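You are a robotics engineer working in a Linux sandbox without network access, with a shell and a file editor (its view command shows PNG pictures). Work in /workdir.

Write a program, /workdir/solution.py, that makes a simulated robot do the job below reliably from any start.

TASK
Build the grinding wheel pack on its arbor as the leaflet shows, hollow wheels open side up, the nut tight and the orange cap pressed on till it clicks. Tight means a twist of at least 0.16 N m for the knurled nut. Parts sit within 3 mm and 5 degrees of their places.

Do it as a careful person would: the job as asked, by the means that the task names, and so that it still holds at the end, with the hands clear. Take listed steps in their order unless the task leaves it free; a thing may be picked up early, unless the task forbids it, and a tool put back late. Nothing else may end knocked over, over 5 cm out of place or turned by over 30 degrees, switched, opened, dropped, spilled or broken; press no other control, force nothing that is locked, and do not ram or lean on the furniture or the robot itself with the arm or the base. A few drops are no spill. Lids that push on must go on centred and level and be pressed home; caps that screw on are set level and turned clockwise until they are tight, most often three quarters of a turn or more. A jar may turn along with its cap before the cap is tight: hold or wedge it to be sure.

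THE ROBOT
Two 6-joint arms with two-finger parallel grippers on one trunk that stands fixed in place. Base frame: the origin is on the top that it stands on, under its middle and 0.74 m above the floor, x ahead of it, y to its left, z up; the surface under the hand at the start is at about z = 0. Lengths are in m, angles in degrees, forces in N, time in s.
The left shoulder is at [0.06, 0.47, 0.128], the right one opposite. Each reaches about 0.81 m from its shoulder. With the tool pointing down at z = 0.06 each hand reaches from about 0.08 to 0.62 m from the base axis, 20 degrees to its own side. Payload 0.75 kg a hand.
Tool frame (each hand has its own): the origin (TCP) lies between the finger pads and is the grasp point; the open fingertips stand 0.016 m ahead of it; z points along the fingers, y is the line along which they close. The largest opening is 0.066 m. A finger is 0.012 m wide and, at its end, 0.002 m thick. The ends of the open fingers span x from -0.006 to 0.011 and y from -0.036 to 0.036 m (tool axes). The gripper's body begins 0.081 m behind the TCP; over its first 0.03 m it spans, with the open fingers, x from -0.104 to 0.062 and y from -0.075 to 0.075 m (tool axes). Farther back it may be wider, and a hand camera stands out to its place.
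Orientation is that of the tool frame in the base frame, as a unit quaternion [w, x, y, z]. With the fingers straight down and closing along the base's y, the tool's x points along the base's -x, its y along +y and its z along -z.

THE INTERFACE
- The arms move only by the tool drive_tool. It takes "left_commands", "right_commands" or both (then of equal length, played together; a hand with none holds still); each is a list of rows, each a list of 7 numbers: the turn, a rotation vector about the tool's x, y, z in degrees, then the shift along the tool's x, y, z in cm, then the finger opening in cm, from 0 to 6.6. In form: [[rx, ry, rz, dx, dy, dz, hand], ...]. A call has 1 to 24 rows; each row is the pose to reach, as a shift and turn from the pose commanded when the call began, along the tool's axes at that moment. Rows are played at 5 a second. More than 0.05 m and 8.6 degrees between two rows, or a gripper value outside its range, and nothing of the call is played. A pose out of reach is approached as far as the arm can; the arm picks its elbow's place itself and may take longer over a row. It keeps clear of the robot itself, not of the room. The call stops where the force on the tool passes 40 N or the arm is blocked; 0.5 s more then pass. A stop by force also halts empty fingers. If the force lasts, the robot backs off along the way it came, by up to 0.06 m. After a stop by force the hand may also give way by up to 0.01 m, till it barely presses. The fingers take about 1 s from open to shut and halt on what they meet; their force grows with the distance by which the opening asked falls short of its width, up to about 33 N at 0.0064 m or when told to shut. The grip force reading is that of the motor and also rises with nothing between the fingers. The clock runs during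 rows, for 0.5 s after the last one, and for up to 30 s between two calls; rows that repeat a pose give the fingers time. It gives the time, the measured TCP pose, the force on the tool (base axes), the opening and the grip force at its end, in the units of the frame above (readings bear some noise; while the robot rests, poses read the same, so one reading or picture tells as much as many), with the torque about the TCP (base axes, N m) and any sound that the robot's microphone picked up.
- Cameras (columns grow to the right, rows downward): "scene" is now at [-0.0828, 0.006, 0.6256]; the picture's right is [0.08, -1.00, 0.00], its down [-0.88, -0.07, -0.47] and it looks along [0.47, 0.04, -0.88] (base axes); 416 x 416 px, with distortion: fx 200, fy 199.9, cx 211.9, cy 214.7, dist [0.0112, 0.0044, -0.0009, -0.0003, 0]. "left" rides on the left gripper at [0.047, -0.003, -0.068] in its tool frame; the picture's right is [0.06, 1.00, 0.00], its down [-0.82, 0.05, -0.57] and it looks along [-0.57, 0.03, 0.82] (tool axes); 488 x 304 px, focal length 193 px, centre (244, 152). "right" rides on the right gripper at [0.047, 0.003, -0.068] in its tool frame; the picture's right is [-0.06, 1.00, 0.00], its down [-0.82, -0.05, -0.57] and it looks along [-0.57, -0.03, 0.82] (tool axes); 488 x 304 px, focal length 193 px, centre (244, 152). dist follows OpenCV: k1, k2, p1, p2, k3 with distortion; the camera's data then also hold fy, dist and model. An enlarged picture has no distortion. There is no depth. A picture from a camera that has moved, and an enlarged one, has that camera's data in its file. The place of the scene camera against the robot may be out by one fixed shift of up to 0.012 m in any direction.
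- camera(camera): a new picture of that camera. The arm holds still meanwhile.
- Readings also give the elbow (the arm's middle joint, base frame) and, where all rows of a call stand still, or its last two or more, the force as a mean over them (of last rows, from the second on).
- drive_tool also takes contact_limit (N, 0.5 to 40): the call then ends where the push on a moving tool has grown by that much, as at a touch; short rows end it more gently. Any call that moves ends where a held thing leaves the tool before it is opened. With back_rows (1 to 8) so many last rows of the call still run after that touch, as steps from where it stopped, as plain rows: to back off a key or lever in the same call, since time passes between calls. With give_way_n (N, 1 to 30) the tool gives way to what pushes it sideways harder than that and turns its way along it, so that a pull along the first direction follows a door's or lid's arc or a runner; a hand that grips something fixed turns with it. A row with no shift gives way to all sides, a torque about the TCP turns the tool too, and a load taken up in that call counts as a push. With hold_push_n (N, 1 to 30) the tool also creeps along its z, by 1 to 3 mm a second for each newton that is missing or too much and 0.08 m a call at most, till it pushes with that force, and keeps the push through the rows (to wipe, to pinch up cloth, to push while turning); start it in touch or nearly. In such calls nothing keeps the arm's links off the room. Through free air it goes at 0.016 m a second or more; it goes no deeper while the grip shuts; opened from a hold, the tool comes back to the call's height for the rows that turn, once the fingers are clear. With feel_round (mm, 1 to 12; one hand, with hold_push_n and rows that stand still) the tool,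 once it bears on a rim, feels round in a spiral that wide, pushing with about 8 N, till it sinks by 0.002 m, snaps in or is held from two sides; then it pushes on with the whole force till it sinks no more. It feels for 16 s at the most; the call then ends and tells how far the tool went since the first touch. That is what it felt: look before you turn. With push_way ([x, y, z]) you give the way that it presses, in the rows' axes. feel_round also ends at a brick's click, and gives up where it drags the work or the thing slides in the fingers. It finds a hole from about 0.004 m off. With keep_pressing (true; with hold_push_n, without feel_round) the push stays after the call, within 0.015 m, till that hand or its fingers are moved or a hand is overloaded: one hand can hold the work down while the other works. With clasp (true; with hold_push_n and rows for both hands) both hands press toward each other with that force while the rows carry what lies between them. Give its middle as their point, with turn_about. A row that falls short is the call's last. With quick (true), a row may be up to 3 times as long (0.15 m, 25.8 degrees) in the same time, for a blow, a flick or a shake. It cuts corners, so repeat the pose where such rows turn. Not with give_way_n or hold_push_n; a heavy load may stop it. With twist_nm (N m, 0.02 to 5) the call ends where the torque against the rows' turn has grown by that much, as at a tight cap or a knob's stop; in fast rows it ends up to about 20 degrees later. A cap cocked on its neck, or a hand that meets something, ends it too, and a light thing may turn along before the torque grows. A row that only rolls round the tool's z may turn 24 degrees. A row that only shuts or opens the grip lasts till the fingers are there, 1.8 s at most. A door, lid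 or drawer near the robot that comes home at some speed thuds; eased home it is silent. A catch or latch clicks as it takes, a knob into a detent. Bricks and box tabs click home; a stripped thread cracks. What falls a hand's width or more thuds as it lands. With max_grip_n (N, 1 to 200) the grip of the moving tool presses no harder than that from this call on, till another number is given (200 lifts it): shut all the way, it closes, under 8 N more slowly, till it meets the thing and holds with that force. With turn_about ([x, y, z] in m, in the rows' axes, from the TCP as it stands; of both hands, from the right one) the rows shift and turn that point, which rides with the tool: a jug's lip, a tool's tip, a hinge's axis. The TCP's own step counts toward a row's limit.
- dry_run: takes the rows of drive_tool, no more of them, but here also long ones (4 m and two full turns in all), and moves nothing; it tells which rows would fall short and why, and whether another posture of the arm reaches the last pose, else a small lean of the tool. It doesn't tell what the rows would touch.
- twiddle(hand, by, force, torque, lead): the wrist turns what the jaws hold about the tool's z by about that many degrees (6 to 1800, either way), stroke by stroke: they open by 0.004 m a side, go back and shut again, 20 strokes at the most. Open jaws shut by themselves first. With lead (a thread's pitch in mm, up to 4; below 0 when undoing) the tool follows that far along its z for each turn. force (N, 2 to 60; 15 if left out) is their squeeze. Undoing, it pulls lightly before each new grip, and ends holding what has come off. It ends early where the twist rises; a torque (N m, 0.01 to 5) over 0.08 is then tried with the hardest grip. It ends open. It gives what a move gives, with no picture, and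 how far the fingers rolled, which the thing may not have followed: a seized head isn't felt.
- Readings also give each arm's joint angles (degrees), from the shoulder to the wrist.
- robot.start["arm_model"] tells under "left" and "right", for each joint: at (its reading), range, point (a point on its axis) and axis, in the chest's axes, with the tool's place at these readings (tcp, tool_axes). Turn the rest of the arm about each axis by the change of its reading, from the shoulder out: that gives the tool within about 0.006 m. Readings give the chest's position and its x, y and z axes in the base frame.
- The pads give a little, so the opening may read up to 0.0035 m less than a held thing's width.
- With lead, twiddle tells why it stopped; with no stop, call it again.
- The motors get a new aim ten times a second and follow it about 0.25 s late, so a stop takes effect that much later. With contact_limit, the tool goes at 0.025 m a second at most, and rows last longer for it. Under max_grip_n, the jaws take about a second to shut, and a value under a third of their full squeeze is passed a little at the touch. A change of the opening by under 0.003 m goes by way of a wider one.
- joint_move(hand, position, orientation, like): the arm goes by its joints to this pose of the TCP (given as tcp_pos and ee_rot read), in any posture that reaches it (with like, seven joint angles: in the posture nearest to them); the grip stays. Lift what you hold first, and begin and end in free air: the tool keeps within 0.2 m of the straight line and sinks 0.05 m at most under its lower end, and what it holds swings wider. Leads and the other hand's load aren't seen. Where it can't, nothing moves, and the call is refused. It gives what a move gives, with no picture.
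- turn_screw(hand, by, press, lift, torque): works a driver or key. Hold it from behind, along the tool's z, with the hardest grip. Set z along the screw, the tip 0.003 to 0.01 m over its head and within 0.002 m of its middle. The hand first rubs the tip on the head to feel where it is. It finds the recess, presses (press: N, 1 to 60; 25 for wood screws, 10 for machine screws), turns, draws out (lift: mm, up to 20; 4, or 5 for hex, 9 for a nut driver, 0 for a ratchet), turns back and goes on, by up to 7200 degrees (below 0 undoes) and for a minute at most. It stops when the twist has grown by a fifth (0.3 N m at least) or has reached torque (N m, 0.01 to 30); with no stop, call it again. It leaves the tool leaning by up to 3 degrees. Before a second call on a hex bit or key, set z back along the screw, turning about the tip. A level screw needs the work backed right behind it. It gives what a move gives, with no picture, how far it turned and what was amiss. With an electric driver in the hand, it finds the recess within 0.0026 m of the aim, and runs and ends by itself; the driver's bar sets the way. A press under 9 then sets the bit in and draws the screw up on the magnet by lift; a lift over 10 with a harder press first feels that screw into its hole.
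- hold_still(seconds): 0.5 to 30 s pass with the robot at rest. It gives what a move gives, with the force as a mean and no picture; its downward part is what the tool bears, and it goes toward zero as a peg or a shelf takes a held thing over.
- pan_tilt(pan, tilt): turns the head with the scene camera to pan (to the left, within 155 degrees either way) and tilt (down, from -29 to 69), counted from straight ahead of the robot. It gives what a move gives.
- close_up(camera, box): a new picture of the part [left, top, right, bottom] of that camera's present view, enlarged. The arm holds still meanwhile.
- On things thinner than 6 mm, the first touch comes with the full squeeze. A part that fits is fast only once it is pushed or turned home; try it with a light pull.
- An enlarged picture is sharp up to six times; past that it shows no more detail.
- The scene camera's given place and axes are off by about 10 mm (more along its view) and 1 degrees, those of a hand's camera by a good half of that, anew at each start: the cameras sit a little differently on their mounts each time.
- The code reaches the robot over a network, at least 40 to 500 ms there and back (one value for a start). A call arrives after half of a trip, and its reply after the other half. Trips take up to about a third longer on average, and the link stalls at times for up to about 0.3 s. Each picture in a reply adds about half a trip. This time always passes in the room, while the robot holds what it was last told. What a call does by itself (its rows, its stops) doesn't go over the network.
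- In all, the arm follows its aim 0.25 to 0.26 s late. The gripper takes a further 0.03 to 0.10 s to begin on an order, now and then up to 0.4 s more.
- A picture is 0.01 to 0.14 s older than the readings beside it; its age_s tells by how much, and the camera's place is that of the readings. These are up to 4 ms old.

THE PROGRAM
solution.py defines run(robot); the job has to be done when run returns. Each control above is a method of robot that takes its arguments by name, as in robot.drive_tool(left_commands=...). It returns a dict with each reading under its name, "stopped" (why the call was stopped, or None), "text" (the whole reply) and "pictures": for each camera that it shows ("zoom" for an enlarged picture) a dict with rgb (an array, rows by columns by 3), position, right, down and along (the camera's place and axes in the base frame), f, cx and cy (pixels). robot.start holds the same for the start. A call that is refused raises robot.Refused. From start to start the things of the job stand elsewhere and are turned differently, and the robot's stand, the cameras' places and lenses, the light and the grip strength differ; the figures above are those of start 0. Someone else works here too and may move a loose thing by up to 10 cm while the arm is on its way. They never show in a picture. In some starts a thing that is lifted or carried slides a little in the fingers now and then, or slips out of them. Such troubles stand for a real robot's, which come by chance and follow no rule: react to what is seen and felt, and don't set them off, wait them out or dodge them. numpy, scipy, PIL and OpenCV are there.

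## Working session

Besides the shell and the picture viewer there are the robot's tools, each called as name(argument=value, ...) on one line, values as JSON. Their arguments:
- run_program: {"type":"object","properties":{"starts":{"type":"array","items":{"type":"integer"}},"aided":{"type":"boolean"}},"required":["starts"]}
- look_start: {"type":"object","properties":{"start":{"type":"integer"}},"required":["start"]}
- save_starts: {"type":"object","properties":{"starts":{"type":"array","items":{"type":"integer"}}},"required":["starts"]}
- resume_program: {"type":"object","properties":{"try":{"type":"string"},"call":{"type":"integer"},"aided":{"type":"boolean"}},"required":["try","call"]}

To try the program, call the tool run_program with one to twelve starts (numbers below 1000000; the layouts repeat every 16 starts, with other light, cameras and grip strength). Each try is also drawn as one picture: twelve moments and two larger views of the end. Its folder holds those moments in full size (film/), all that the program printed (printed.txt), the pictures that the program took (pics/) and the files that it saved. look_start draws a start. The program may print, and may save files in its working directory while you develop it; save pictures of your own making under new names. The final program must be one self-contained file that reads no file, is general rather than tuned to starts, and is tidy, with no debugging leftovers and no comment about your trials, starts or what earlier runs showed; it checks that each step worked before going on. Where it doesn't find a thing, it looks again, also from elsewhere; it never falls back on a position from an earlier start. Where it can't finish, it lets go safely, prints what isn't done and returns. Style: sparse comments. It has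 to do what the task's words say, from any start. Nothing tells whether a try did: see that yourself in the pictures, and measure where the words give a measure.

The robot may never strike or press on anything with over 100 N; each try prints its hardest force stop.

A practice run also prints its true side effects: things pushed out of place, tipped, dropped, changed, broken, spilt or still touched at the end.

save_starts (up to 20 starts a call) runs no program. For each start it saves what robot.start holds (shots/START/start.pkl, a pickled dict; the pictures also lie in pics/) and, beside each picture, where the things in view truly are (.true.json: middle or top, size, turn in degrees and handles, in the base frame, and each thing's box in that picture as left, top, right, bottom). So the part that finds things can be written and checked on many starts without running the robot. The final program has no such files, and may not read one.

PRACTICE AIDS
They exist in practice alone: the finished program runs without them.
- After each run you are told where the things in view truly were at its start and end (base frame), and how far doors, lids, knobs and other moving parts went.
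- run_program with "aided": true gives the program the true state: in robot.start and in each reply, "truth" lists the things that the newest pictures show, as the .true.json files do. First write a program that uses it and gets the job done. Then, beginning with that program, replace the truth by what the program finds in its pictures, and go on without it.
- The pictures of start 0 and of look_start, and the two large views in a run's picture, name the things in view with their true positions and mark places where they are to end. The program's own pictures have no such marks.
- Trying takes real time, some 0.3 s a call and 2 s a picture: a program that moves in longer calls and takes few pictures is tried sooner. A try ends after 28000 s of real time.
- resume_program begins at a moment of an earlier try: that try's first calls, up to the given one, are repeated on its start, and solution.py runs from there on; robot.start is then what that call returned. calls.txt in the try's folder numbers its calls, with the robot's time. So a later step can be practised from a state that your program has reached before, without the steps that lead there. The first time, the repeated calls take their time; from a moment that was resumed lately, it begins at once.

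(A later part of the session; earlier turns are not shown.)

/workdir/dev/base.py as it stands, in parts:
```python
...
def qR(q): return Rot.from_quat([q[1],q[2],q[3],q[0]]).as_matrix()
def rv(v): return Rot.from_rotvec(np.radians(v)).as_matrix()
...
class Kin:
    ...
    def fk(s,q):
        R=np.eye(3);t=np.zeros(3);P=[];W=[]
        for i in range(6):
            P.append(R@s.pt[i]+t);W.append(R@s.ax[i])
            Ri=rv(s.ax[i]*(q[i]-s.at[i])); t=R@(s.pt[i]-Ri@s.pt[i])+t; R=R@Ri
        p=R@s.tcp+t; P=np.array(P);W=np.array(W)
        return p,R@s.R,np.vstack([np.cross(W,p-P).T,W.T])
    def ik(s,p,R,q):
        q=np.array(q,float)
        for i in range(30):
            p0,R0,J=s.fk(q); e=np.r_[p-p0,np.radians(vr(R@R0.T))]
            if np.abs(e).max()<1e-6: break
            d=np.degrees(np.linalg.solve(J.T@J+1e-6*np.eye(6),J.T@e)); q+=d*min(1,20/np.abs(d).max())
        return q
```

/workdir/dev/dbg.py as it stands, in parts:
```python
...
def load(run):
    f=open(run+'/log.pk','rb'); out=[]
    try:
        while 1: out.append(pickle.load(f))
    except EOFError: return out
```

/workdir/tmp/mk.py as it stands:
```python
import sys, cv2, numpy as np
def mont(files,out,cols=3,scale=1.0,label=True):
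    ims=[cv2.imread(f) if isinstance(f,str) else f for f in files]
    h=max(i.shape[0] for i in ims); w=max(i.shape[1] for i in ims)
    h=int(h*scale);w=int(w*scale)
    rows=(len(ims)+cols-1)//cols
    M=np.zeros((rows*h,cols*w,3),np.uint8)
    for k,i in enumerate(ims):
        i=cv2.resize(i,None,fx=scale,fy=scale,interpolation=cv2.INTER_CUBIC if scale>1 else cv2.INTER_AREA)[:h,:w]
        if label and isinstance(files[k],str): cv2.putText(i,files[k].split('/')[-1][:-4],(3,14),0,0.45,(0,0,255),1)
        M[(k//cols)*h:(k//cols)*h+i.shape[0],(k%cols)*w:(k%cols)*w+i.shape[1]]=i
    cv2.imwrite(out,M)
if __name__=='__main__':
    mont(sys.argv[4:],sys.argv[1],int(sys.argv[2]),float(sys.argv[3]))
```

View /workdir/runs/008_start4/film.png

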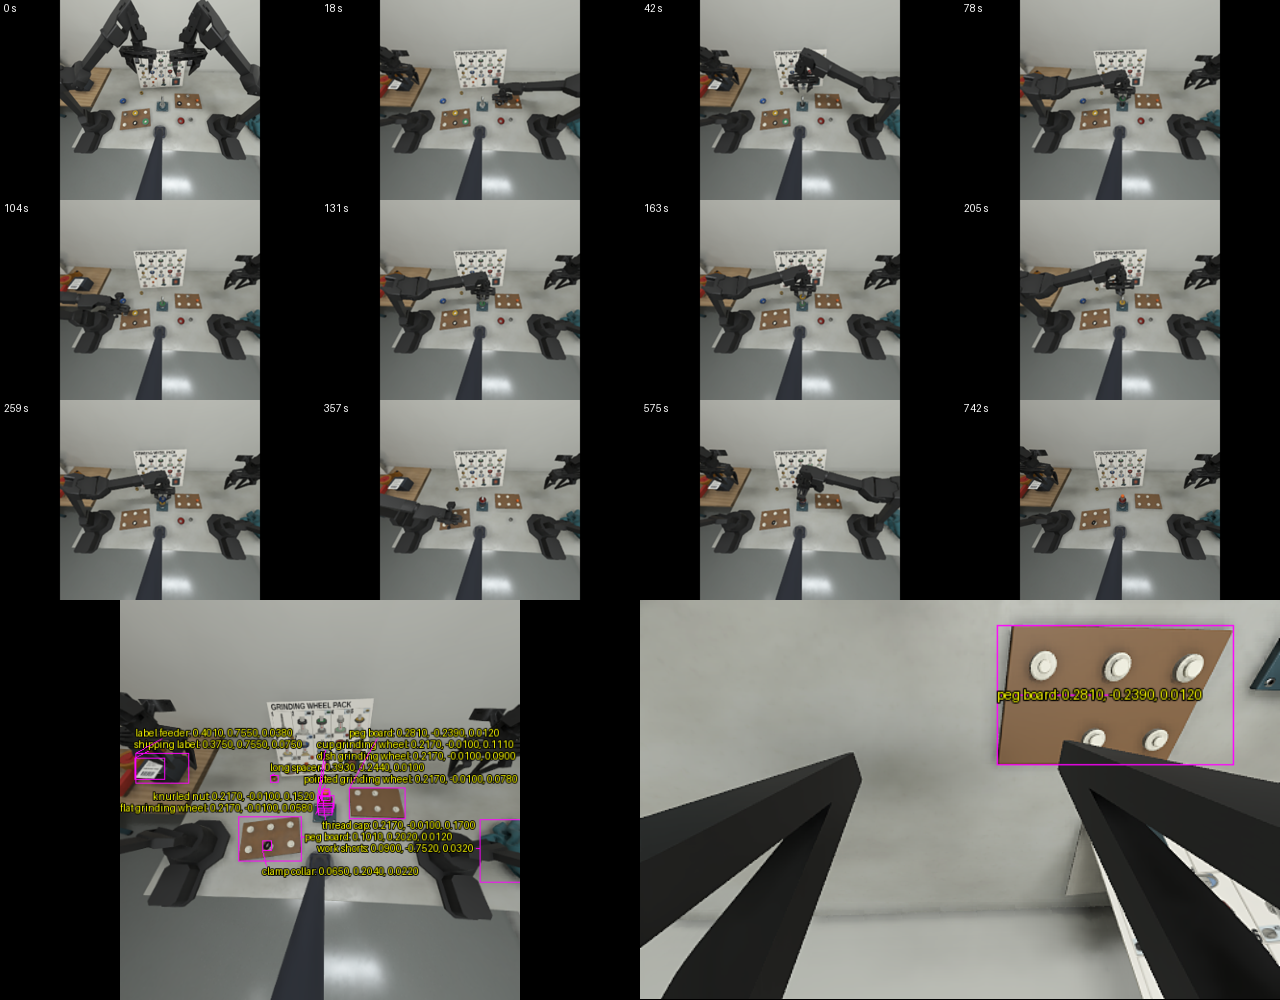

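```bash
cd /workdir && python3 - <<'EOF'
import sys; sys.path.insert(0,'dev')
from dbg import load
L=load('runs/008_start4')
for i,(n,k,r) in enumerate(L):
    t=r.get('text','')
    extra=[l for l in t.split('\n') if not l.startswith(('left_','right_','chest','head pan','time_s'))]
    if n=='twiddle' or 'hold_push_n' in k or 'heard' in t or i in(333,203,178): print(i,n,{a:b for a,b in k.items() if 'commands' not in a},r.get('stopped'),extra,[x for x in r if not x.startswith(('left_','right_'))], r.get('time_s'))
EOF
tail -22 runs/008_start4/out.txt | cut -c1-200; ls runs/008_start4/dbg | tr '\n' ' '
```

```text
38 drive_tool {} None ["right joints allow a turn about the tool's z of: [100.0, -240.0]", 'heard: thud'] ['stopped', 'text', 'time_s', "right joints allow a turn about the tool's z of", 'chest position', 'chest axes', 'head pan, tilt', 'heard', 'truth', 'pictures'] 39.7
178 drive_tool {} None ["left joints allow a turn about the tool's z of: [220.0, -130.0]"] ['stopped', 'text', 'time_s', "left joints allow a turn about the tool's z of", 'chest position', 'chest axes', 'head pan, tilt', 'truth', 'pictures'] 190.7
203 drive_tool {} None ["left joints allow a turn about the tool's z of: [240.0, -100.0]"] ['stopped', 'text', 'time_s', "left joints allow a turn about the tool's z of", 'chest position', 'chest axes', 'head pan, tilt', 'truth', 'pictures'] 220.4
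333 drive_tool {} None ["left joints allow a turn about the tool's z of: [260.0, -80.0]"] ['stopped', 'text', 'time_s', "left joints allow a turn about the tool's z of", 'chest position', 'chest axes', 'head pan, tilt', 'truth', 'pictures'] 358.1
390 twiddle {'hand': 'right', 'by': 1800, 'force': 15, 'torque': 0.22, 'lead': 2} None ['fingers rolled: 447.0', 'strokes: 7'] ['stopped', 'text', 'time_s', 'chest position', 'chest axes', 'head pan, tilt', 'fingers rolled', 'strokes', 'truth', 'pictures'] 502.4
392 twiddle {'hand': 'right', 'by': 1800, 'force': 15, 'torque': 0.22, 'lead': 2} None ['fingers rolled: 182.0', 'strokes: 4'] ['stopped', 'text', 'time_s', 'chest position', 'chest axes', 'head pan, tilt', 'fingers rolled', 'strokes', 'truth', 'pictures'] 575.0
394 twiddle {'hand': 'right', 'by': 1800, 'force': 15, 'torque': 0.22, 'lead': 2} None ['fingers rolled: 256.0', 'strokes: 6'] ['stopped', 'text', 'time_s', 'chest position', 'chest axes', 'head pan, tilt', 'fingers rolled', 'strokes', 'truth', 'pictures'] 636.5
396 twiddle {'hand': 'right', 'by': 1800, 'force': 15, 'torque': 0.22, 'lead': 2} None ['fingers rolled: 321.0', 'strokes: 6'] ['stopped', 'text', 'time_s', 'chest position', 'chest axes', 'head pan, tilt', 'fingers rolled', 'strokes', 'truth', 'pictures'] 702.7
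427 drive_tool {'hold_push_n': 25} None ["right joints allow a turn about the tool's z of: [100.0, -240.0]"] ['stopped', 'text', 'time_s', "right joints allow a turn about the tool's z of", 'chest position', 'chest axes', 'head pan, tilt', 'truth', 'pictures'] 734.5
left_opening: 0.0661
left_finger_force: 0.0
left_joint angles: [12.6, -31.3, 0.0, 114.6, 1.4, 96.7, 12.9]
left_elbow: [-0.0421, 0.4931, 0.415]
right_tcp_pos: [0.2158, -0.0025, 0.1899]
right_ee_rot: [0.031, 0.001, 0.999, 0.03]
right_ft_force: [-1.0, -1.7, 29.6]
right_mean force: [-0.86, -2.17, 26.17]
right_ft_torque: [-0.55, 0.16, 0.08]
right_opening: 0.0202
right_finger_force: 32.8
right_joint angles: [72.5, 24.3, 0.0, 63.4, -2.2, 87.9, 72.5]
right_elbow: [0.1129, -0.301, 0.3771]
right joints allow a turn about the tool's z of: [100.0, -240.0]
chest position: [-0.0, 0.0001, 0.128]
chest axes: [[1.0, 0.0, 0.0002], [0.0, 1.0, 0.0], [-0.0002, 0.0, 1.0]]
head pan, tilt: [2.4, 61.5]
[428 736s] open ight joints allow a turn about the tool's z of: [100.0, -240.0]
chest position: [-0.0, 0.0001, 0.128]
chest axes: [[1.0, 0.0, 0.0001], [0.0, 1.0, 0.0], [-0.0001, 0.0, 1.0]]
head pan, tilt: [2.4, 61.5]
[431 738s] after [220.4   1.1   1.7] [213.8  -2.1 169.6] [ 1.2 -2.2 -4.6] (np.float64(0.3318715533086467), np.float32(1.0))
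0008_far.jpg 0011_near.jpg 0018_held.jpg 0023_arbor.jpg 0027_arbor.jpg 0037_low.jpg 0041_after.jpg 0045_far.jpg 0048_near.jpg 0054_held.jpg 0059_arbor.jpg 0063_arbor.jpg 0082_low.jpg 0086_after.jpg 0089_far.jpg 0092_near.jpg 0100_held.jpg 0105_arbor.jpg 0109_arbor.jpg 0121_low.jpg 0125_after.jpg 0128_far.jpg 0131_near.jpg 0136_held.jpg 0141_arbor.jpg 0145_arbor.jpg 0164_low.jpg 0168_after.jpg 0171_far.jpg 0174_near.jpg 0180_held.jpg 0185_arbor.jpg 0188_arbor.jpg 0202_low.jpg 0206_after.jpg 0209_far.jpg 0212_near.jpg 0217_held.jpg 0222_arbor.jpg 0226_arbor.jpg 0241_low.jpg 0245_after.jpg 0249_far.jpg 0252_near.jpg 0259_held.jpg 0264_arbor.jpg 0268_arbor.jpg 0281_low.jpg 0285_after.jpg 0288_far.jpg 0291_near.jpg 0296_held.jpg 0301_arbor.jpg 0305_arbor.jpg 0317_low.jpg 0321_after.jpg 0325_far.jpg 0328_near.jpg 0334_held.jpg 0339_arbor.jpg 0343_arbor.jpg 0355_low.jpg 0359_after.jpg 0363_far.jpg 0366_near.jpg 0372_held.jpg 0377_arbor.jpg 0380_arbor.jpg 0389_low.jpg 0391_nut.jpg 0393_nut.jpg 0395_nut.jpg 0397_nut.jpg 0401_after.jpg 0404_far.jpg 0407_near.jpg 0412_held.jpg 0417_arbor.jpg 0421_arbor.jpg 0426_low.jpg 0431_after.jpg 
```

```bash
cd /workdir/runs/008_start4/dbg && python3 /workdir/tmp/mk.py /workdir/tmp/a.png 3 0.6 0018_held.jpg 0023_arbor.jpg 0027_arbor.jpg 0063_arbor.jpg 0082_low.jpg 0100_held.jpg 0328_near.jpg 0334_held.jpg 0391_nut.jpg 0393_nut.jpg 0397_nut.jpg $(ls | tail -1)
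```

```text
(no output)
```

View /workdir/tmp/a.png

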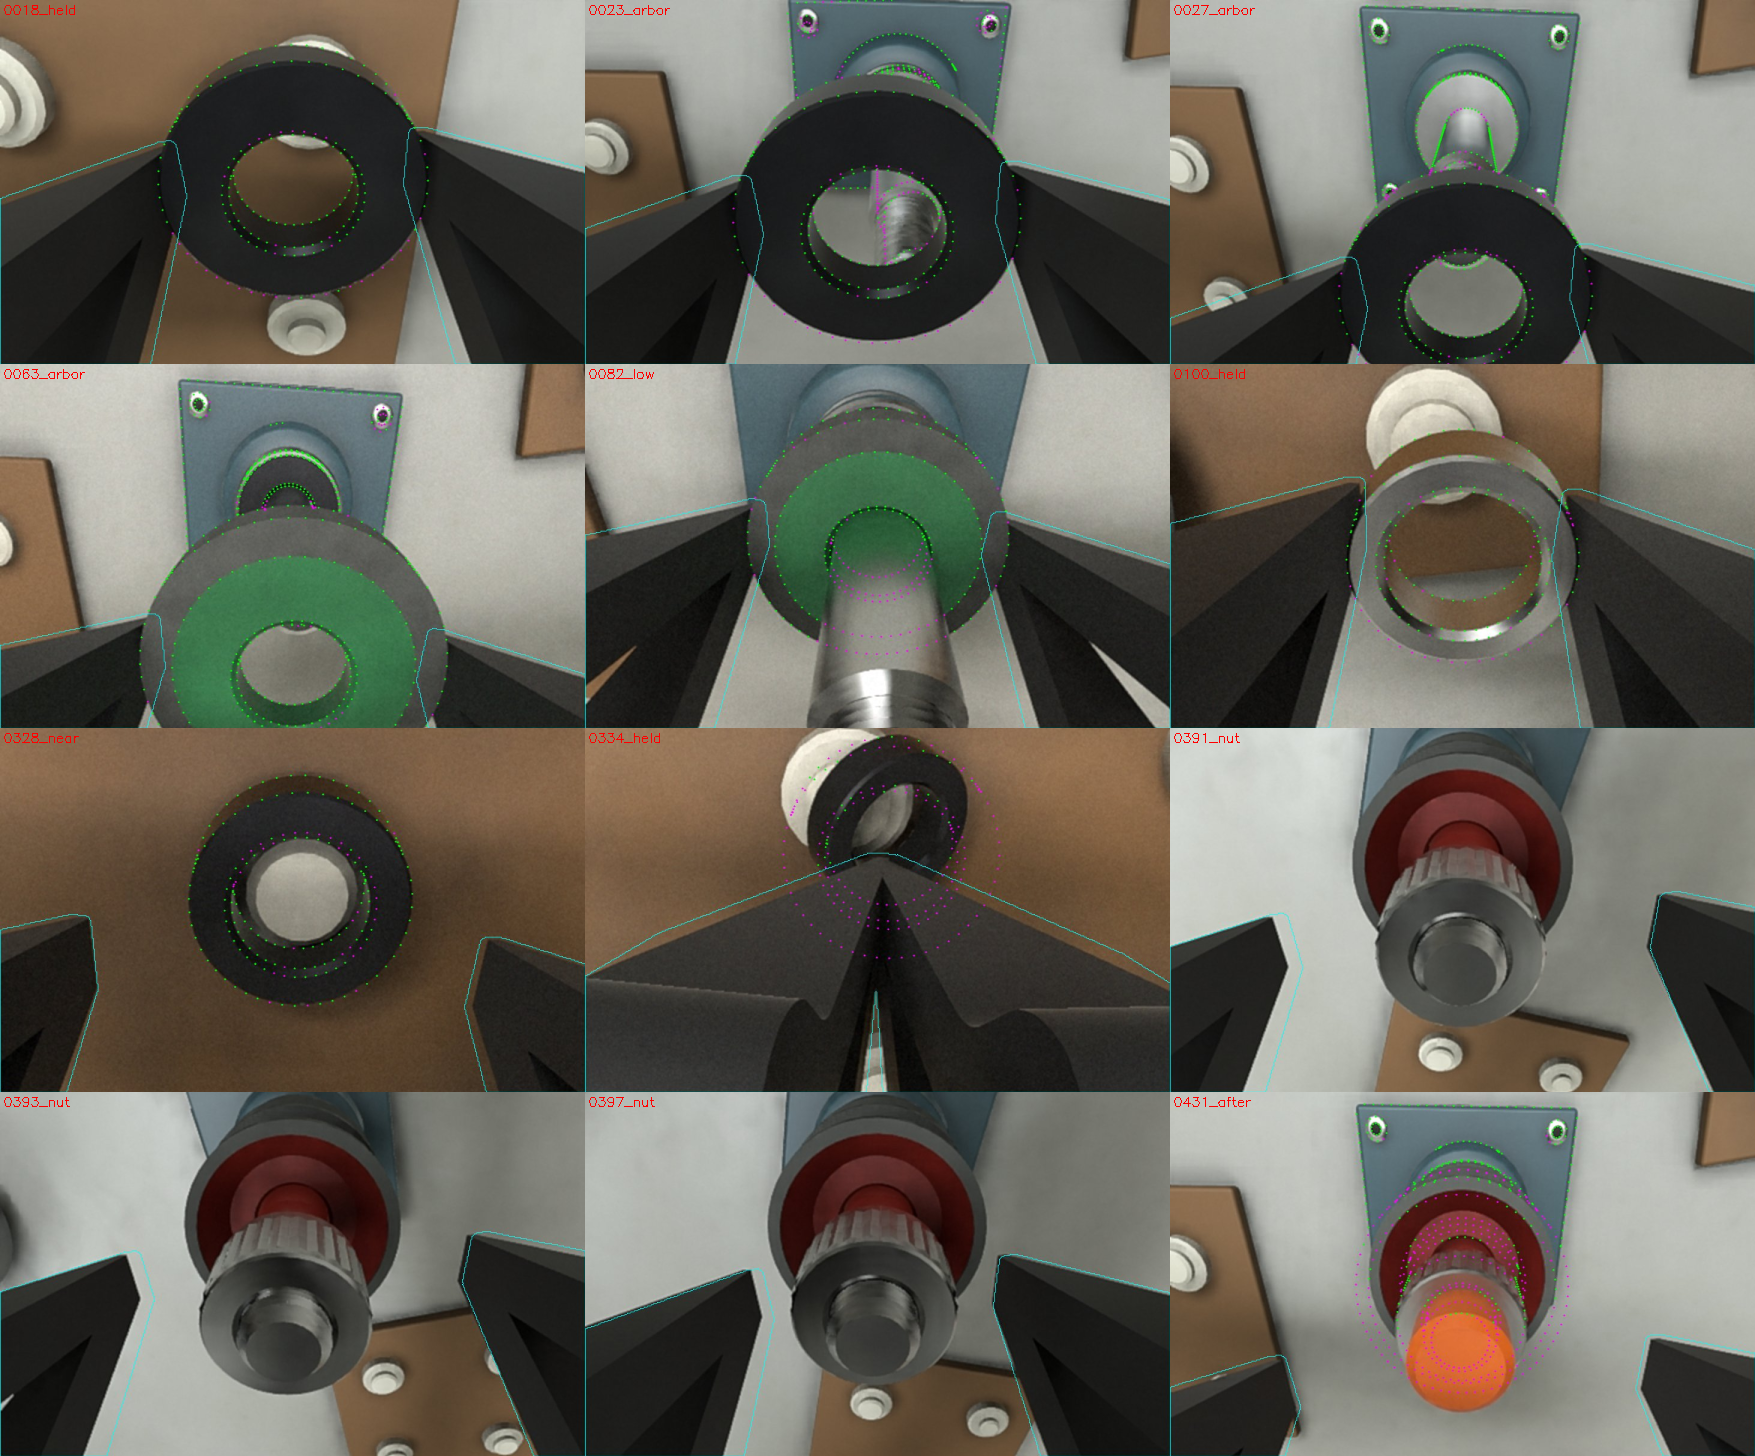

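```bash
cd /workdir
cat > tmp/jt.py <<'EOF'
import sys; sys.path.insert(0,'/workdir/dev')
from dbg import load
from base import Kin,qR,rv,vr
import numpy as np
def series(run,h):
    L=load(run); st=L[0][2]; K=Kin(st,h); p=np.array(st[h+'_tcp_pos']); R=qR(st[h+'_ee_rot']); qm=np.array(st[h+'_joint angles'])[K.k]; qc=qm.copy(); out=[]
    for i,(n,k,r) in enumerate(L[1:],1):
        if n=='drive_tool' and h+'_commands' in k:
            if r['stopped']: break
            path=[]
            for row in k[h+'_commands']:
                row=np.array(row); pp=p+R@row[3:6]/100; RR=R@rv(row[:3]); path.append(K.ik(pp,RR,path[-1] if path else qc))
            p,R=pp,RR; q=path[-1]; m=np.array(r[h+'_joint angles'])[K.k]; m=K.ik(np.array(r[h+'_tcp_pos']),qR(r[h+'_ee_rot']),m)
            J=K.fk(m)[2]; tau=J.T@np.r_[r[h+'_ft_force'],r[h+'_ft_torque']]
            out.append(dict(i=i,dc=q-qc,last=q-(path[-2] if len(path)>1 else qc),dm=m-qm,e=m-q,tau=tau,q=m,n=len(path),path=[qc]+path)); qc=q; qm=m
    return out
if __name__=='__main__':
    np.set_printoptions(precision=2,suppress=True,linewidth=220,formatter={'float':lambda x:f'{x:6.2f}'})
    for h in('right','left'):
        for o in series(sys.argv[1],h): print(h[0],f"{o['i']:3d} {o['n']:2d}",'dc',o['dc'][[0,1,2,4]],'dm',o['dm'][[0,1,2,4]],'e',o['e'],'tau',o['tau'][[0,1,2,4]])
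EOF
python3 tmp/jt.py runs/008_start4
```

```text
r   3 11 dc [-45.28 -48.75  67.59 -20.09] dm [-45.90 -48.83  67.71 -20.31] e [ -0.62  -0.08   0.12   0.67  -0.21  -0.89] tau [  0.09  -0.13  -1.35  -0.60]
r   6  9 dc [ 44.93  31.67 -23.36  -7.62] dm [ 45.37  31.10 -22.84  -7.46] e [ -0.18  -0.65   0.65   0.15  -0.05  -0.19] tau [ -0.08   0.50   2.05   1.09]
r   7  4 dc [  0.19   4.17  15.31 -20.04] dm [  0.29   4.07  14.24 -19.74] e [ -0.08  -0.75  -0.43   0.00   0.25   0.15] tau [ -0.15  -0.90  -0.78  -0.01]
r   9  2 dc [  2.44   3.33   5.04  -9.73] dm [  2.08   3.45   5.00  -9.76] e [ -0.44  -0.64  -0.46   0.52   0.22  -0.71] tau [  0.13  -0.79  -0.87  -0.15]
r  10  1 dc [  0.35   1.60   1.61  -3.22] dm [  0.49   1.68   1.56  -3.20] e [ -0.30  -0.56  -0.51   0.04   0.24  -0.34] tau [ -0.30  -0.73  -0.58  -0.03]
r  12  1 dc [ -1.38   0.99   0.48  -1.28] dm [ -0.87   0.91   0.69  -1.48] e [  0.21  -0.64  -0.30  -0.01   0.04   0.26] tau [  0.10  -0.90  -1.22  -0.37]
r  13  1 dc [ -0.50   0.08  -0.22   0.23] dm [ -0.50   0.06   0.08  -0.19] e [  0.21  -0.67   0.00   0.14  -0.38   0.24] tau [  0.29  -0.40  -0.06   0.09]
r  14  1 dc [ -0.01   1.31   0.59  -1.76] dm [  0.07   1.39  -0.02  -0.91] e [  0.29  -0.58  -0.61   0.17   0.47   0.21] tau [  0.31  -0.77  -1.05  -0.31]
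r  15  1 dc [ -0.08  -0.07   0.59  -0.84] dm [ -0.09   0.08   0.66  -1.00] e [  0.28  -0.44  -0.54   0.19   0.31   0.13] tau [  0.35  -0.84  -1.16  -0.36]
r  16  2 dc [  0.00   0.00   0.00   0.00] dm [ -0.09  -0.05   0.24  -0.30] e [  0.19  -0.49  -0.30   0.26   0.01  -0.23] tau [  0.34  -0.73  -0.93  -0.33]
r  17  4 dc [  0.14  -5.01  -4.53   9.58] dm [ -0.07  -4.01  -3.50   9.24] e [ -0.02   0.52   0.74   0.11  -0.33  -0.26] tau [ -0.21   1.60   1.15  -0.03]
r  19  6 dc [  0.46  -7.05 -21.78  27.13] dm [  0.28  -7.19 -21.33  26.98] e [ -0.20   0.38   1.18  -0.18  -0.48   0.25] tau [ -0.23   1.40   1.19   0.02]
r  20  5 dc [ 13.05  24.24 -33.59  10.77] dm [ 13.15  23.09 -33.39  10.78] e [ -0.10  -0.77   1.38  -0.17  -0.47  -0.15] tau [  0.05   1.94   3.24   1.92]
r  21  1 dc [ -0.21   0.34   4.28  -3.68] dm [  0.01   0.67   2.52  -3.05] e [  0.12  -0.43  -0.38  -0.33   0.16   0.06] tau [ -0.01  -0.95  -0.62   0.02]
r  22  1 dc [ -0.22  -0.28   1.68  -0.60] dm [  0.01   0.03   1.70  -0.75] e [  0.35  -0.13  -0.36  -0.40   0.01   0.30] tau [  0.03  -0.60  -0.96  -0.50]
r  24  2 dc [ -2.63   4.41 -10.27   5.09] dm [ -2.77   4.05  -8.99   4.95] e [  0.21  -0.49   0.92  -0.14  -0.13   0.41] tau [  0.21   1.37   2.88   2.02]
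r  25  1 dc [  0.10  -0.33   2.73  -3.19] dm [  0.02   0.09   1.50  -2.85] e [  0.12  -0.07  -0.31  -0.09   0.21   0.23] tau [ -0.15  -0.19  -0.65  -0.51]
r  26  1 dc [  0.08  -0.40   1.20  -0.32] dm [ -0.03  -0.01   1.45  -0.65] e [  0.01   0.33  -0.06  -0.17  -0.11   0.01] tau [ -0.26  -0.60  -1.79  -1.35]
r  28  1 dc [ -0.01  -1.51   3.39  -2.72] dm [  0.05  -0.78   3.30  -2.41] e [  0.07   1.06  -0.15  -0.18   0.20  -0.25] tau [ -0.19  -0.44  -2.82  -2.38]
r  29  1 dc [ -0.06  -0.73   0.10  -0.32] dm [  0.00  -0.67   0.11  -0.27] e [  0.14   1.11  -0.14  -0.16   0.25  -0.28] tau [  0.11   0.14  -2.22  -2.11]
r  30  1 dc [ -0.08  -0.16   1.69  -1.64] dm [ -0.03  -0.11   1.43  -1.58] e [  0.19   1.16  -0.39  -0.17   0.31  -0.21] tau [  0.13  -0.28  -2.43  -2.03]
r  31  4 dc [ -0.08  -0.10   2.64  -2.40] dm [  0.02  -0.04   2.47  -2.43] e [  0.29   1.23  -0.55  -0.19   0.28  -0.09] tau [  0.19  -0.50  -2.67  -2.08]
r  32  3 dc [ -0.12  -0.05   1.67  -1.48] dm [ -0.03  -0.31   2.20  -1.78] e [  0.37   0.97  -0.02  -0.24  -0.02   0.02] tau [  0.02   0.17  -2.35  -2.13]
r  33  2 dc [ -0.10   0.32   0.90  -1.19] dm [ -0.05  -0.08   0.71  -1.10] e [  0.42   0.58  -0.21  -0.26   0.06   0.09] tau [  0.12   0.22  -1.52  -1.39]
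r  34  4 dc [ -0.06   0.52   1.52  -1.54] dm [ -0.03   0.03   1.93  -1.99] e [  0.45   0.09   0.20  -0.38  -0.39   0.27] tau [  0.31  -0.12  -1.44  -1.14]
r  35  3 dc [ -0.05   0.64   0.88  -0.99] dm [ -0.15   0.09   0.42  -0.65] e [  0.35  -0.46  -0.27  -0.21  -0.05   0.17] tau [  0.22  -1.13  -0.69   0.06]
l   1 12 dc [-45.51 -53.00  74.45 -22.60] dm [-45.91 -53.00  74.57 -22.86] e [ -0.39  -0.00   0.12   0.56  -0.26  -0.11] tau [  0.05  -0.03  -1.27  -0.61]
l  43 12 dc [ 72.77  30.32 -22.09  -7.71] dm [ 72.97  29.99 -21.25  -7.86] e [ -0.20  -0.34   0.96  -0.36  -0.41  -0.18] tau [ -0.12   0.17   2.00   1.25]
l  44  4 dc [  0.31   3.97  15.22 -19.97] dm [  0.38   4.31  13.75 -19.43] e [ -0.13   0.01  -0.51  -0.72   0.13   0.24] tau [  0.18  -0.46  -0.58  -0.10]
l  46  2 dc [  2.16   3.75   4.13  -8.51] dm [  1.78   3.87   3.99  -8.29] e [ -0.51   0.12  -0.66  -0.24   0.36  -0.29] tau [  0.09  -0.85  -0.98  -0.20]
l  47  1 dc [  0.30   1.62   1.72  -3.49] dm [  0.49   1.62   1.75  -3.53] e [ -0.31   0.13  -0.63  -0.52   0.32   0.29] tau [ -0.06  -0.70  -0.78  -0.14]
l  49  1 dc [ -1.34   0.39   1.42  -2.35] dm [ -0.77   0.38   1.25  -2.29] e [  0.26   0.11  -0.80  -1.20   0.37   0.98] tau [  0.22  -0.71  -0.73  -0.12]
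l  50  1 dc [ -0.58   0.01   0.17  -0.05] dm [ -0.48  -0.04   0.57  -0.65] e [  0.36   0.07  -0.39  -1.16  -0.23   0.99] tau [  0.21  -0.72  -0.77  -0.15]
l  51  1 dc [ -0.07   1.34   0.49  -1.61] dm [ -0.23   1.03   0.80  -1.72] e [  0.20  -0.24  -0.08  -0.68  -0.34   0.40] tau [  0.23  -0.98  -0.49   0.08]
l  52  2 dc [  0.00   0.00   0.00   0.00] dm [ -0.14   0.25   0.05  -0.07] e [  0.06   0.01  -0.03  -0.54  -0.40   0.29] tau [  0.06  -1.46  -0.82   0.04]
l  53  4 dc [  0.21  -4.82  -4.70   9.39] dm [ -0.00  -3.71  -3.94   9.58] e [ -0.15   1.13   0.73  -0.50  -0.22  -0.19] tau [  0.14   1.68   1.13  -0.12]
l  55  6 dc [  0.38  -7.16 -21.50  26.59] dm [  0.46  -7.41 -21.04  26.17] e [ -0.07   0.87   1.18  -0.61  -0.64   0.04] tau [  0.01   1.45   0.91  -0.20]
l  56  6 dc [-14.06  32.21 -46.09  16.14] dm [-13.61  31.14 -46.17  16.54] e [  0.38  -0.20   1.10  -0.64  -0.25   0.67] tau [  0.41   1.64   2.97   2.17]
l  57  1 dc [ -0.30  -0.49   5.66  -4.60] dm [ -0.26   0.22   3.97  -4.08] e [  0.42   0.52  -0.58  -0.34   0.27   0.48] tau [  0.15  -0.36  -1.15  -0.96]
l  58  1 dc [ -0.08  -0.67   1.59  -0.47] dm [ -0.12  -0.15   1.68  -0.64] e [  0.38   1.03  -0.49  -0.29   0.10   0.11] tau [ -0.00  -0.22  -1.71  -1.63]
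l  60  2 dc [ -3.19   4.35 -10.56   5.17] dm [ -3.43   3.45  -9.52   5.00] e [  0.13   0.12   0.55  -0.45  -0.07   0.25] tau [ -0.52   1.63   3.05   2.44]
l  61  1 dc [  0.30  -0.30   3.96  -3.65] dm [ -0.01   0.06   3.17  -3.55] e [ -0.17   0.47  -0.25  -0.43   0.03   0.44] tau [ -0.26  -0.16  -1.18  -1.19]
l  62  1 dc [  0.29  -0.34   0.78  -0.08] dm [  0.10   0.08   0.45  -0.13] e [ -0.35   0.89  -0.58  -0.32  -0.02   0.40] tau [ -0.21  -0.08  -1.34  -1.47]
l  64  1 dc [  1.48  -2.91   6.27  -4.62] dm [  1.73  -1.62   5.45  -3.87] e [ -0.10   2.18  -1.40  -0.11   0.73   0.01] tau [  0.40  -0.65  -2.89  -2.56]
l  65  1 dc [ -0.26  -1.29   0.84  -0.75] dm [  0.02  -1.76   1.73  -1.38] e [  0.18   1.72  -0.52  -0.21   0.11  -0.40] tau [  0.28  -0.61  -2.98  -2.60]
l  66  1 dc [ -0.29   0.45  -0.84   0.60] dm [ -0.22  -0.15   0.22   0.43] e [  0.25   1.12   0.54  -0.22  -0.06  -0.56] tau [  0.01   1.83   1.68   0.58]
l  67  1 dc [ -0.06   0.61  -1.09   0.18] dm [ -0.09   0.00  -1.43   0.60] e [  0.23   0.51   0.21  -0.21   0.36  -0.48] tau [  0.63   1.42   2.73   1.96]
l  68  1 dc [ -0.00   0.42   2.20  -2.09] dm [ -0.00  -0.03   1.86  -2.56] e [  0.23   0.06  -0.14  -0.22  -0.11  -0.25] tau [  0.16  -0.60  -0.85  -0.45]
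l  69  1 dc [ -0.00   0.41   0.41   0.44] dm [ -0.02   0.44   0.03   0.50] e [  0.21   0.09  -0.51  -0.17  -0.05   0.07] tau [  0.01  -0.56  -0.41  -0.12]
l  70  4 dc [ -0.01  -0.22   2.99  -2.49] dm [  0.02  -0.02   3.04  -2.25] e [  0.24   0.29  -0.46  -0.36   0.19   0.34] tau [ -0.02  -0.77  -1.28  -0.74]
l  71  2 dc [ -0.07  -0.24   1.55  -1.80] dm [  0.01   0.11   1.15  -1.56] e [  0.31   0.64  -0.85  -0.33   0.43   0.64] tau [  0.14  -0.51  -0.88  -0.52]
l  72  2 dc [ -0.10  -0.33   1.89  -1.75] dm [ -0.06  -0.13   2.55  -2.21] e [  0.36   0.84  -0.20  -0.37  -0.02   0.36] tau [  0.25  -0.38  -1.94  -1.56]
l  73  1 dc [ -0.07  -0.16   0.80  -1.05] dm [ -0.13   0.09   0.20  -0.65] e [  0.30   1.09  -0.80  -0.41   0.38   0.07] tau [ -0.15  -0.73  -1.87  -1.30]
l  74  3 dc [  0.04  -0.12   1.92  -1.84] dm [  0.02  -0.40   2.13  -1.80] e [  0.29   0.81  -0.59  -0.31   0.41  -0.17] tau [  0.59  -0.78  -1.54  -0.96]
l  75  3 dc [ -0.01   0.43   1.06  -1.46] dm [ -0.01  -0.07   1.08  -1.12] e [  0.29   0.30  -0.56  -0.18   0.75  -0.40] tau [  0.43  -0.97  -0.59   0.10]
l  76  4 dc [ -0.04   0.73   1.13  -1.71] dm [  0.00   0.26   1.53  -1.64] e [  0.34  -0.17  -0.17   0.03   0.82  -0.26] tau [  0.60  -2.11  -0.06   1.19]
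l  77  3 dc [ -0.07   0.71   0.72  -1.43] dm [  0.03   0.72   0.93  -1.20] e [  0.44  -0.16   0.04   0.10   1.05  -0.05] tau [  0.75  -1.50   0.83   1.67]
l  78  2 dc [ -0.13   0.28   0.85  -1.57] dm [ -0.02   0.44   0.42  -0.50] e [  0.56   0.01  -0.39   0.18   2.12   0.03] tau [  1.01  -2.95   0.66   2.32]
l  79  3 dc [ -0.15   0.20   1.35  -2.36] dm [  0.07   0.15   1.35  -1.64] e [  0.77  -0.05  -0.40   0.18   2.85   0.22] tau [  1.10  -4.15   0.62   2.94]
l  80  3 dc [ -0.24   0.43   0.90  -1.99] dm [ -0.03   0.25   0.95  -1.20] e [  0.98  -0.23  -0.35   0.17   3.64   0.31] tau [  1.60  -5.77   1.87   4.65]
l  81  2 dc [ -0.22   0.28   0.32  -1.27] dm [ -0.01  -0.44   0.76  -0.90] e [  1.19  -0.95   0.09   0.22   4.01   0.15] tau [  2.32  -8.71  -0.39   5.16]
l  83  2 dc [  0.00   0.00   0.00   0.00] dm [  0.02  -0.15   0.17  -1.65] e [  1.21  -1.09   0.25  -0.01   2.37   0.12] tau [  1.96  -7.53   0.03   4.41]
l  84  9 dc [ -0.00  -0.22 -24.05  24.26] dm [ -1.50   0.93 -23.87  21.74] e [ -0.28   0.06   0.44  -0.20  -0.15   0.13] tau [ -0.48   1.63   2.94   2.20]
l  85  2 dc [  0.00   0.00   0.00   0.00] dm [ -0.01   0.05  -0.10  -0.06] e [ -0.29   0.11   0.34  -0.17  -0.21   0.13] tau [ -0.36   0.05   0.91   0.99]
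l  87 11 dc [ -1.58 -64.16  76.39  -7.65] dm [ -1.00 -64.08  75.97  -8.09] e [  0.29   0.19  -0.08  -0.25  -0.65   0.63] tau [ -0.07  -0.25  -1.63  -0.87]
l  88  4 dc [ -0.18   3.81  18.53 -21.58] dm [ -0.21   3.04  18.53 -21.28] e [  0.26  -0.58  -0.07  -0.21  -0.35   0.45] tau [  0.14  -0.53  -1.04  -0.16]
l  90  2 dc [  4.21   4.99   5.89 -13.12] dm [  3.49   4.96   5.75 -12.73] e [ -0.46  -0.62  -0.21  -0.04   0.04  -0.09] tau [ -0.24  -0.31  -0.66  -0.08]
l  91  1 dc [  0.69   2.75   2.18  -5.06] dm [  0.80   3.27   1.93  -5.11] e [ -0.35  -0.10  -0.46  -0.38  -0.01   0.13] tau [ -0.22  -0.35  -0.78  -0.13]
l  93  1 dc [ -2.27   0.87   0.52  -0.84] dm [ -1.42   0.58   0.92  -1.29] e [  0.50  -0.39  -0.05  -0.81  -0.46   1.07] tau [  0.18  -0.32  -0.43   0.01]
l  94  1 dc [ -0.84   0.29  -0.42   0.45] dm [ -0.63   0.39  -0.02   0.04] e [  0.71  -0.29   0.35  -0.90  -0.88   1.15] tau [  0.23  -0.15   0.07   0.08]
l  95  1 dc [ -0.18   1.91   0.85  -2.85] dm [ -0.80   1.77   0.30  -2.27] e [  0.09  -0.44  -0.20  -0.28  -0.30   0.40] tau [  0.20  -0.44  -0.52   0.03]
l  96  1 dc [  0.58   0.18   0.53  -0.60] dm [  0.01   0.39   0.53  -0.91] e [ -0.48  -0.23  -0.20  -0.14  -0.61  -0.32] tau [ -0.12  -0.50  -0.84  -0.14]
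l  97  1 dc [  0.57  -0.20  -0.01   0.32] dm [  0.68  -0.01   0.06   0.12] e [ -0.37  -0.04  -0.13  -0.44  -0.81   0.03] tau [ -0.27  -0.33  -0.38  -0.07]
l  98  2 dc [  0.00   0.00   0.00   0.00] dm [  0.17   0.03   0.07   0.01] e [ -0.20  -0.01  -0.06  -0.49  -0.80   0.24] tau [ -0.11  -1.00  -1.81  -0.37]
l  99  4 dc [ -0.37  -7.46  -5.96  13.24] dm [  0.15  -6.97  -4.88  13.01] e [  0.32   0.48   1.02  -0.83  -1.03   1.24] tau [ -0.32   0.79   1.00  -0.03]
l 101  6 dc [ -0.50  -6.94 -25.05  30.66] dm [ -0.26  -7.52 -24.65  30.83] e [  0.55  -0.10   1.43  -0.67  -0.86   0.49] tau [  0.19   0.72   1.16  -0.01]
l 102 10 dc [  4.64  61.75 -72.96  11.14] dm [  3.84  61.62 -73.44  11.88] e [ -0.25  -0.22   0.94  -0.10  -0.12  -0.33] tau [ -0.82   1.53   2.66   1.90]
l 103  1 dc [  0.44  -1.30   6.50  -5.30] dm [  0.46   0.29   4.61  -4.80] e [ -0.22   1.37  -0.95  -0.21   0.38  -0.45] tau [ -0.20  -0.52  -2.38  -2.10]
l 104  1 dc [ -0.03  -1.54   1.78  -0.44] dm [  0.00  -1.10   1.83  -0.50] e [ -0.19   1.80  -0.90  -0.37   0.32  -0.21] tau [ -0.59  -0.76  -2.80  -2.30]
l 106  2 dc [ -3.24   3.06  -9.13   5.62] dm [ -2.95   1.43  -7.99   5.46] e [  0.09   0.18   0.23  -0.32   0.16   0.13] tau [  0.10   1.77   3.23   2.42]
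l 107  1 dc [ -0.24   0.81   3.14  -3.31] dm [ -0.06   0.58   2.40  -3.46] e [  0.27  -0.05  -0.50  -0.15   0.01   0.32] tau [  0.54  -0.94  -0.94  -0.41]
l 108  1 dc [ -0.19   0.20   0.79   0.12] dm [ -0.15   0.14   1.12  -0.10] e [  0.31  -0.11  -0.17  -0.09  -0.20   0.35] tau [  0.27  -0.93  -0.84  -0.28]
l 110  1 dc [ -0.29   0.50   1.31  -1.06] dm [ -0.26   0.79   0.56  -0.48] e [  0.34   0.18  -0.91  -0.21   0.38   0.29] tau [  0.37  -1.21  -0.90  -0.16]
l 111  1 dc [ -0.04  -0.53   2.69  -2.28] dm [ -0.04   0.04   2.64  -2.11] e [  0.35   0.76  -0.96  -0.40   0.55   0.11] tau [  0.58  -0.80  -1.52  -1.03]
l 112  1 dc [ -0.01  -0.61   0.10  -0.20] dm [  0.04  -0.01   0.74  -0.74] e [  0.39   1.36  -0.32  -0.58   0.02  -0.11] tau [  0.14  -0.55  -2.45  -2.14]
l 113  1 dc [ -0.05  -0.59  -0.65   0.54] dm [ -0.04  -0.34  -0.23   0.60] e [  0.40   1.61   0.10  -0.65   0.08  -0.28] tau [  0.44   0.21  -1.45  -1.56]
l 114  2 dc [ -0.00  -0.53   2.35  -2.56] dm [ -0.00  -0.55   1.80  -2.49] e [  0.40   1.59  -0.45  -0.47   0.16   0.03] tau [  0.20  -0.66  -2.89  -2.45]
l 115  3 dc [ -0.02  -0.07   2.22  -1.66] dm [ -0.12  -0.24   2.30  -1.85] e [  0.30   1.41  -0.37  -0.36  -0.02   0.23] tau [  0.49  -0.19  -1.72  -1.59]
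l 116  3 dc [  0.09   0.13   1.53  -1.38] dm [ -0.03   0.08   1.60  -1.43] e [  0.17   1.36  -0.30  -0.19  -0.07   0.29] tau [  0.30  -0.36  -2.18  -1.87]
l 117  3 dc [  0.11   0.07   1.41  -1.46] dm [  0.02  -0.04   0.80  -0.94] e [  0.08   1.25  -0.91  -0.22   0.45   0.24] tau [  0.41  -0.58  -1.88  -1.44]
l 118  4 dc [  0.08   0.22   1.97  -1.98] dm [  0.25  -0.16   1.70  -1.54] e [  0.25   0.88  -1.17  -0.25   0.89   0.22] tau [  0.25  -3.06  -3.31  -1.28]
l 119  4 dc [ -0.18   0.52   1.55  -1.87] dm [  0.00  -1.17   2.07  -2.10] e [  0.44  -0.81  -0.65  -0.27   0.66   0.23] tau [  0.28  -7.34  -4.31   0.25]
```

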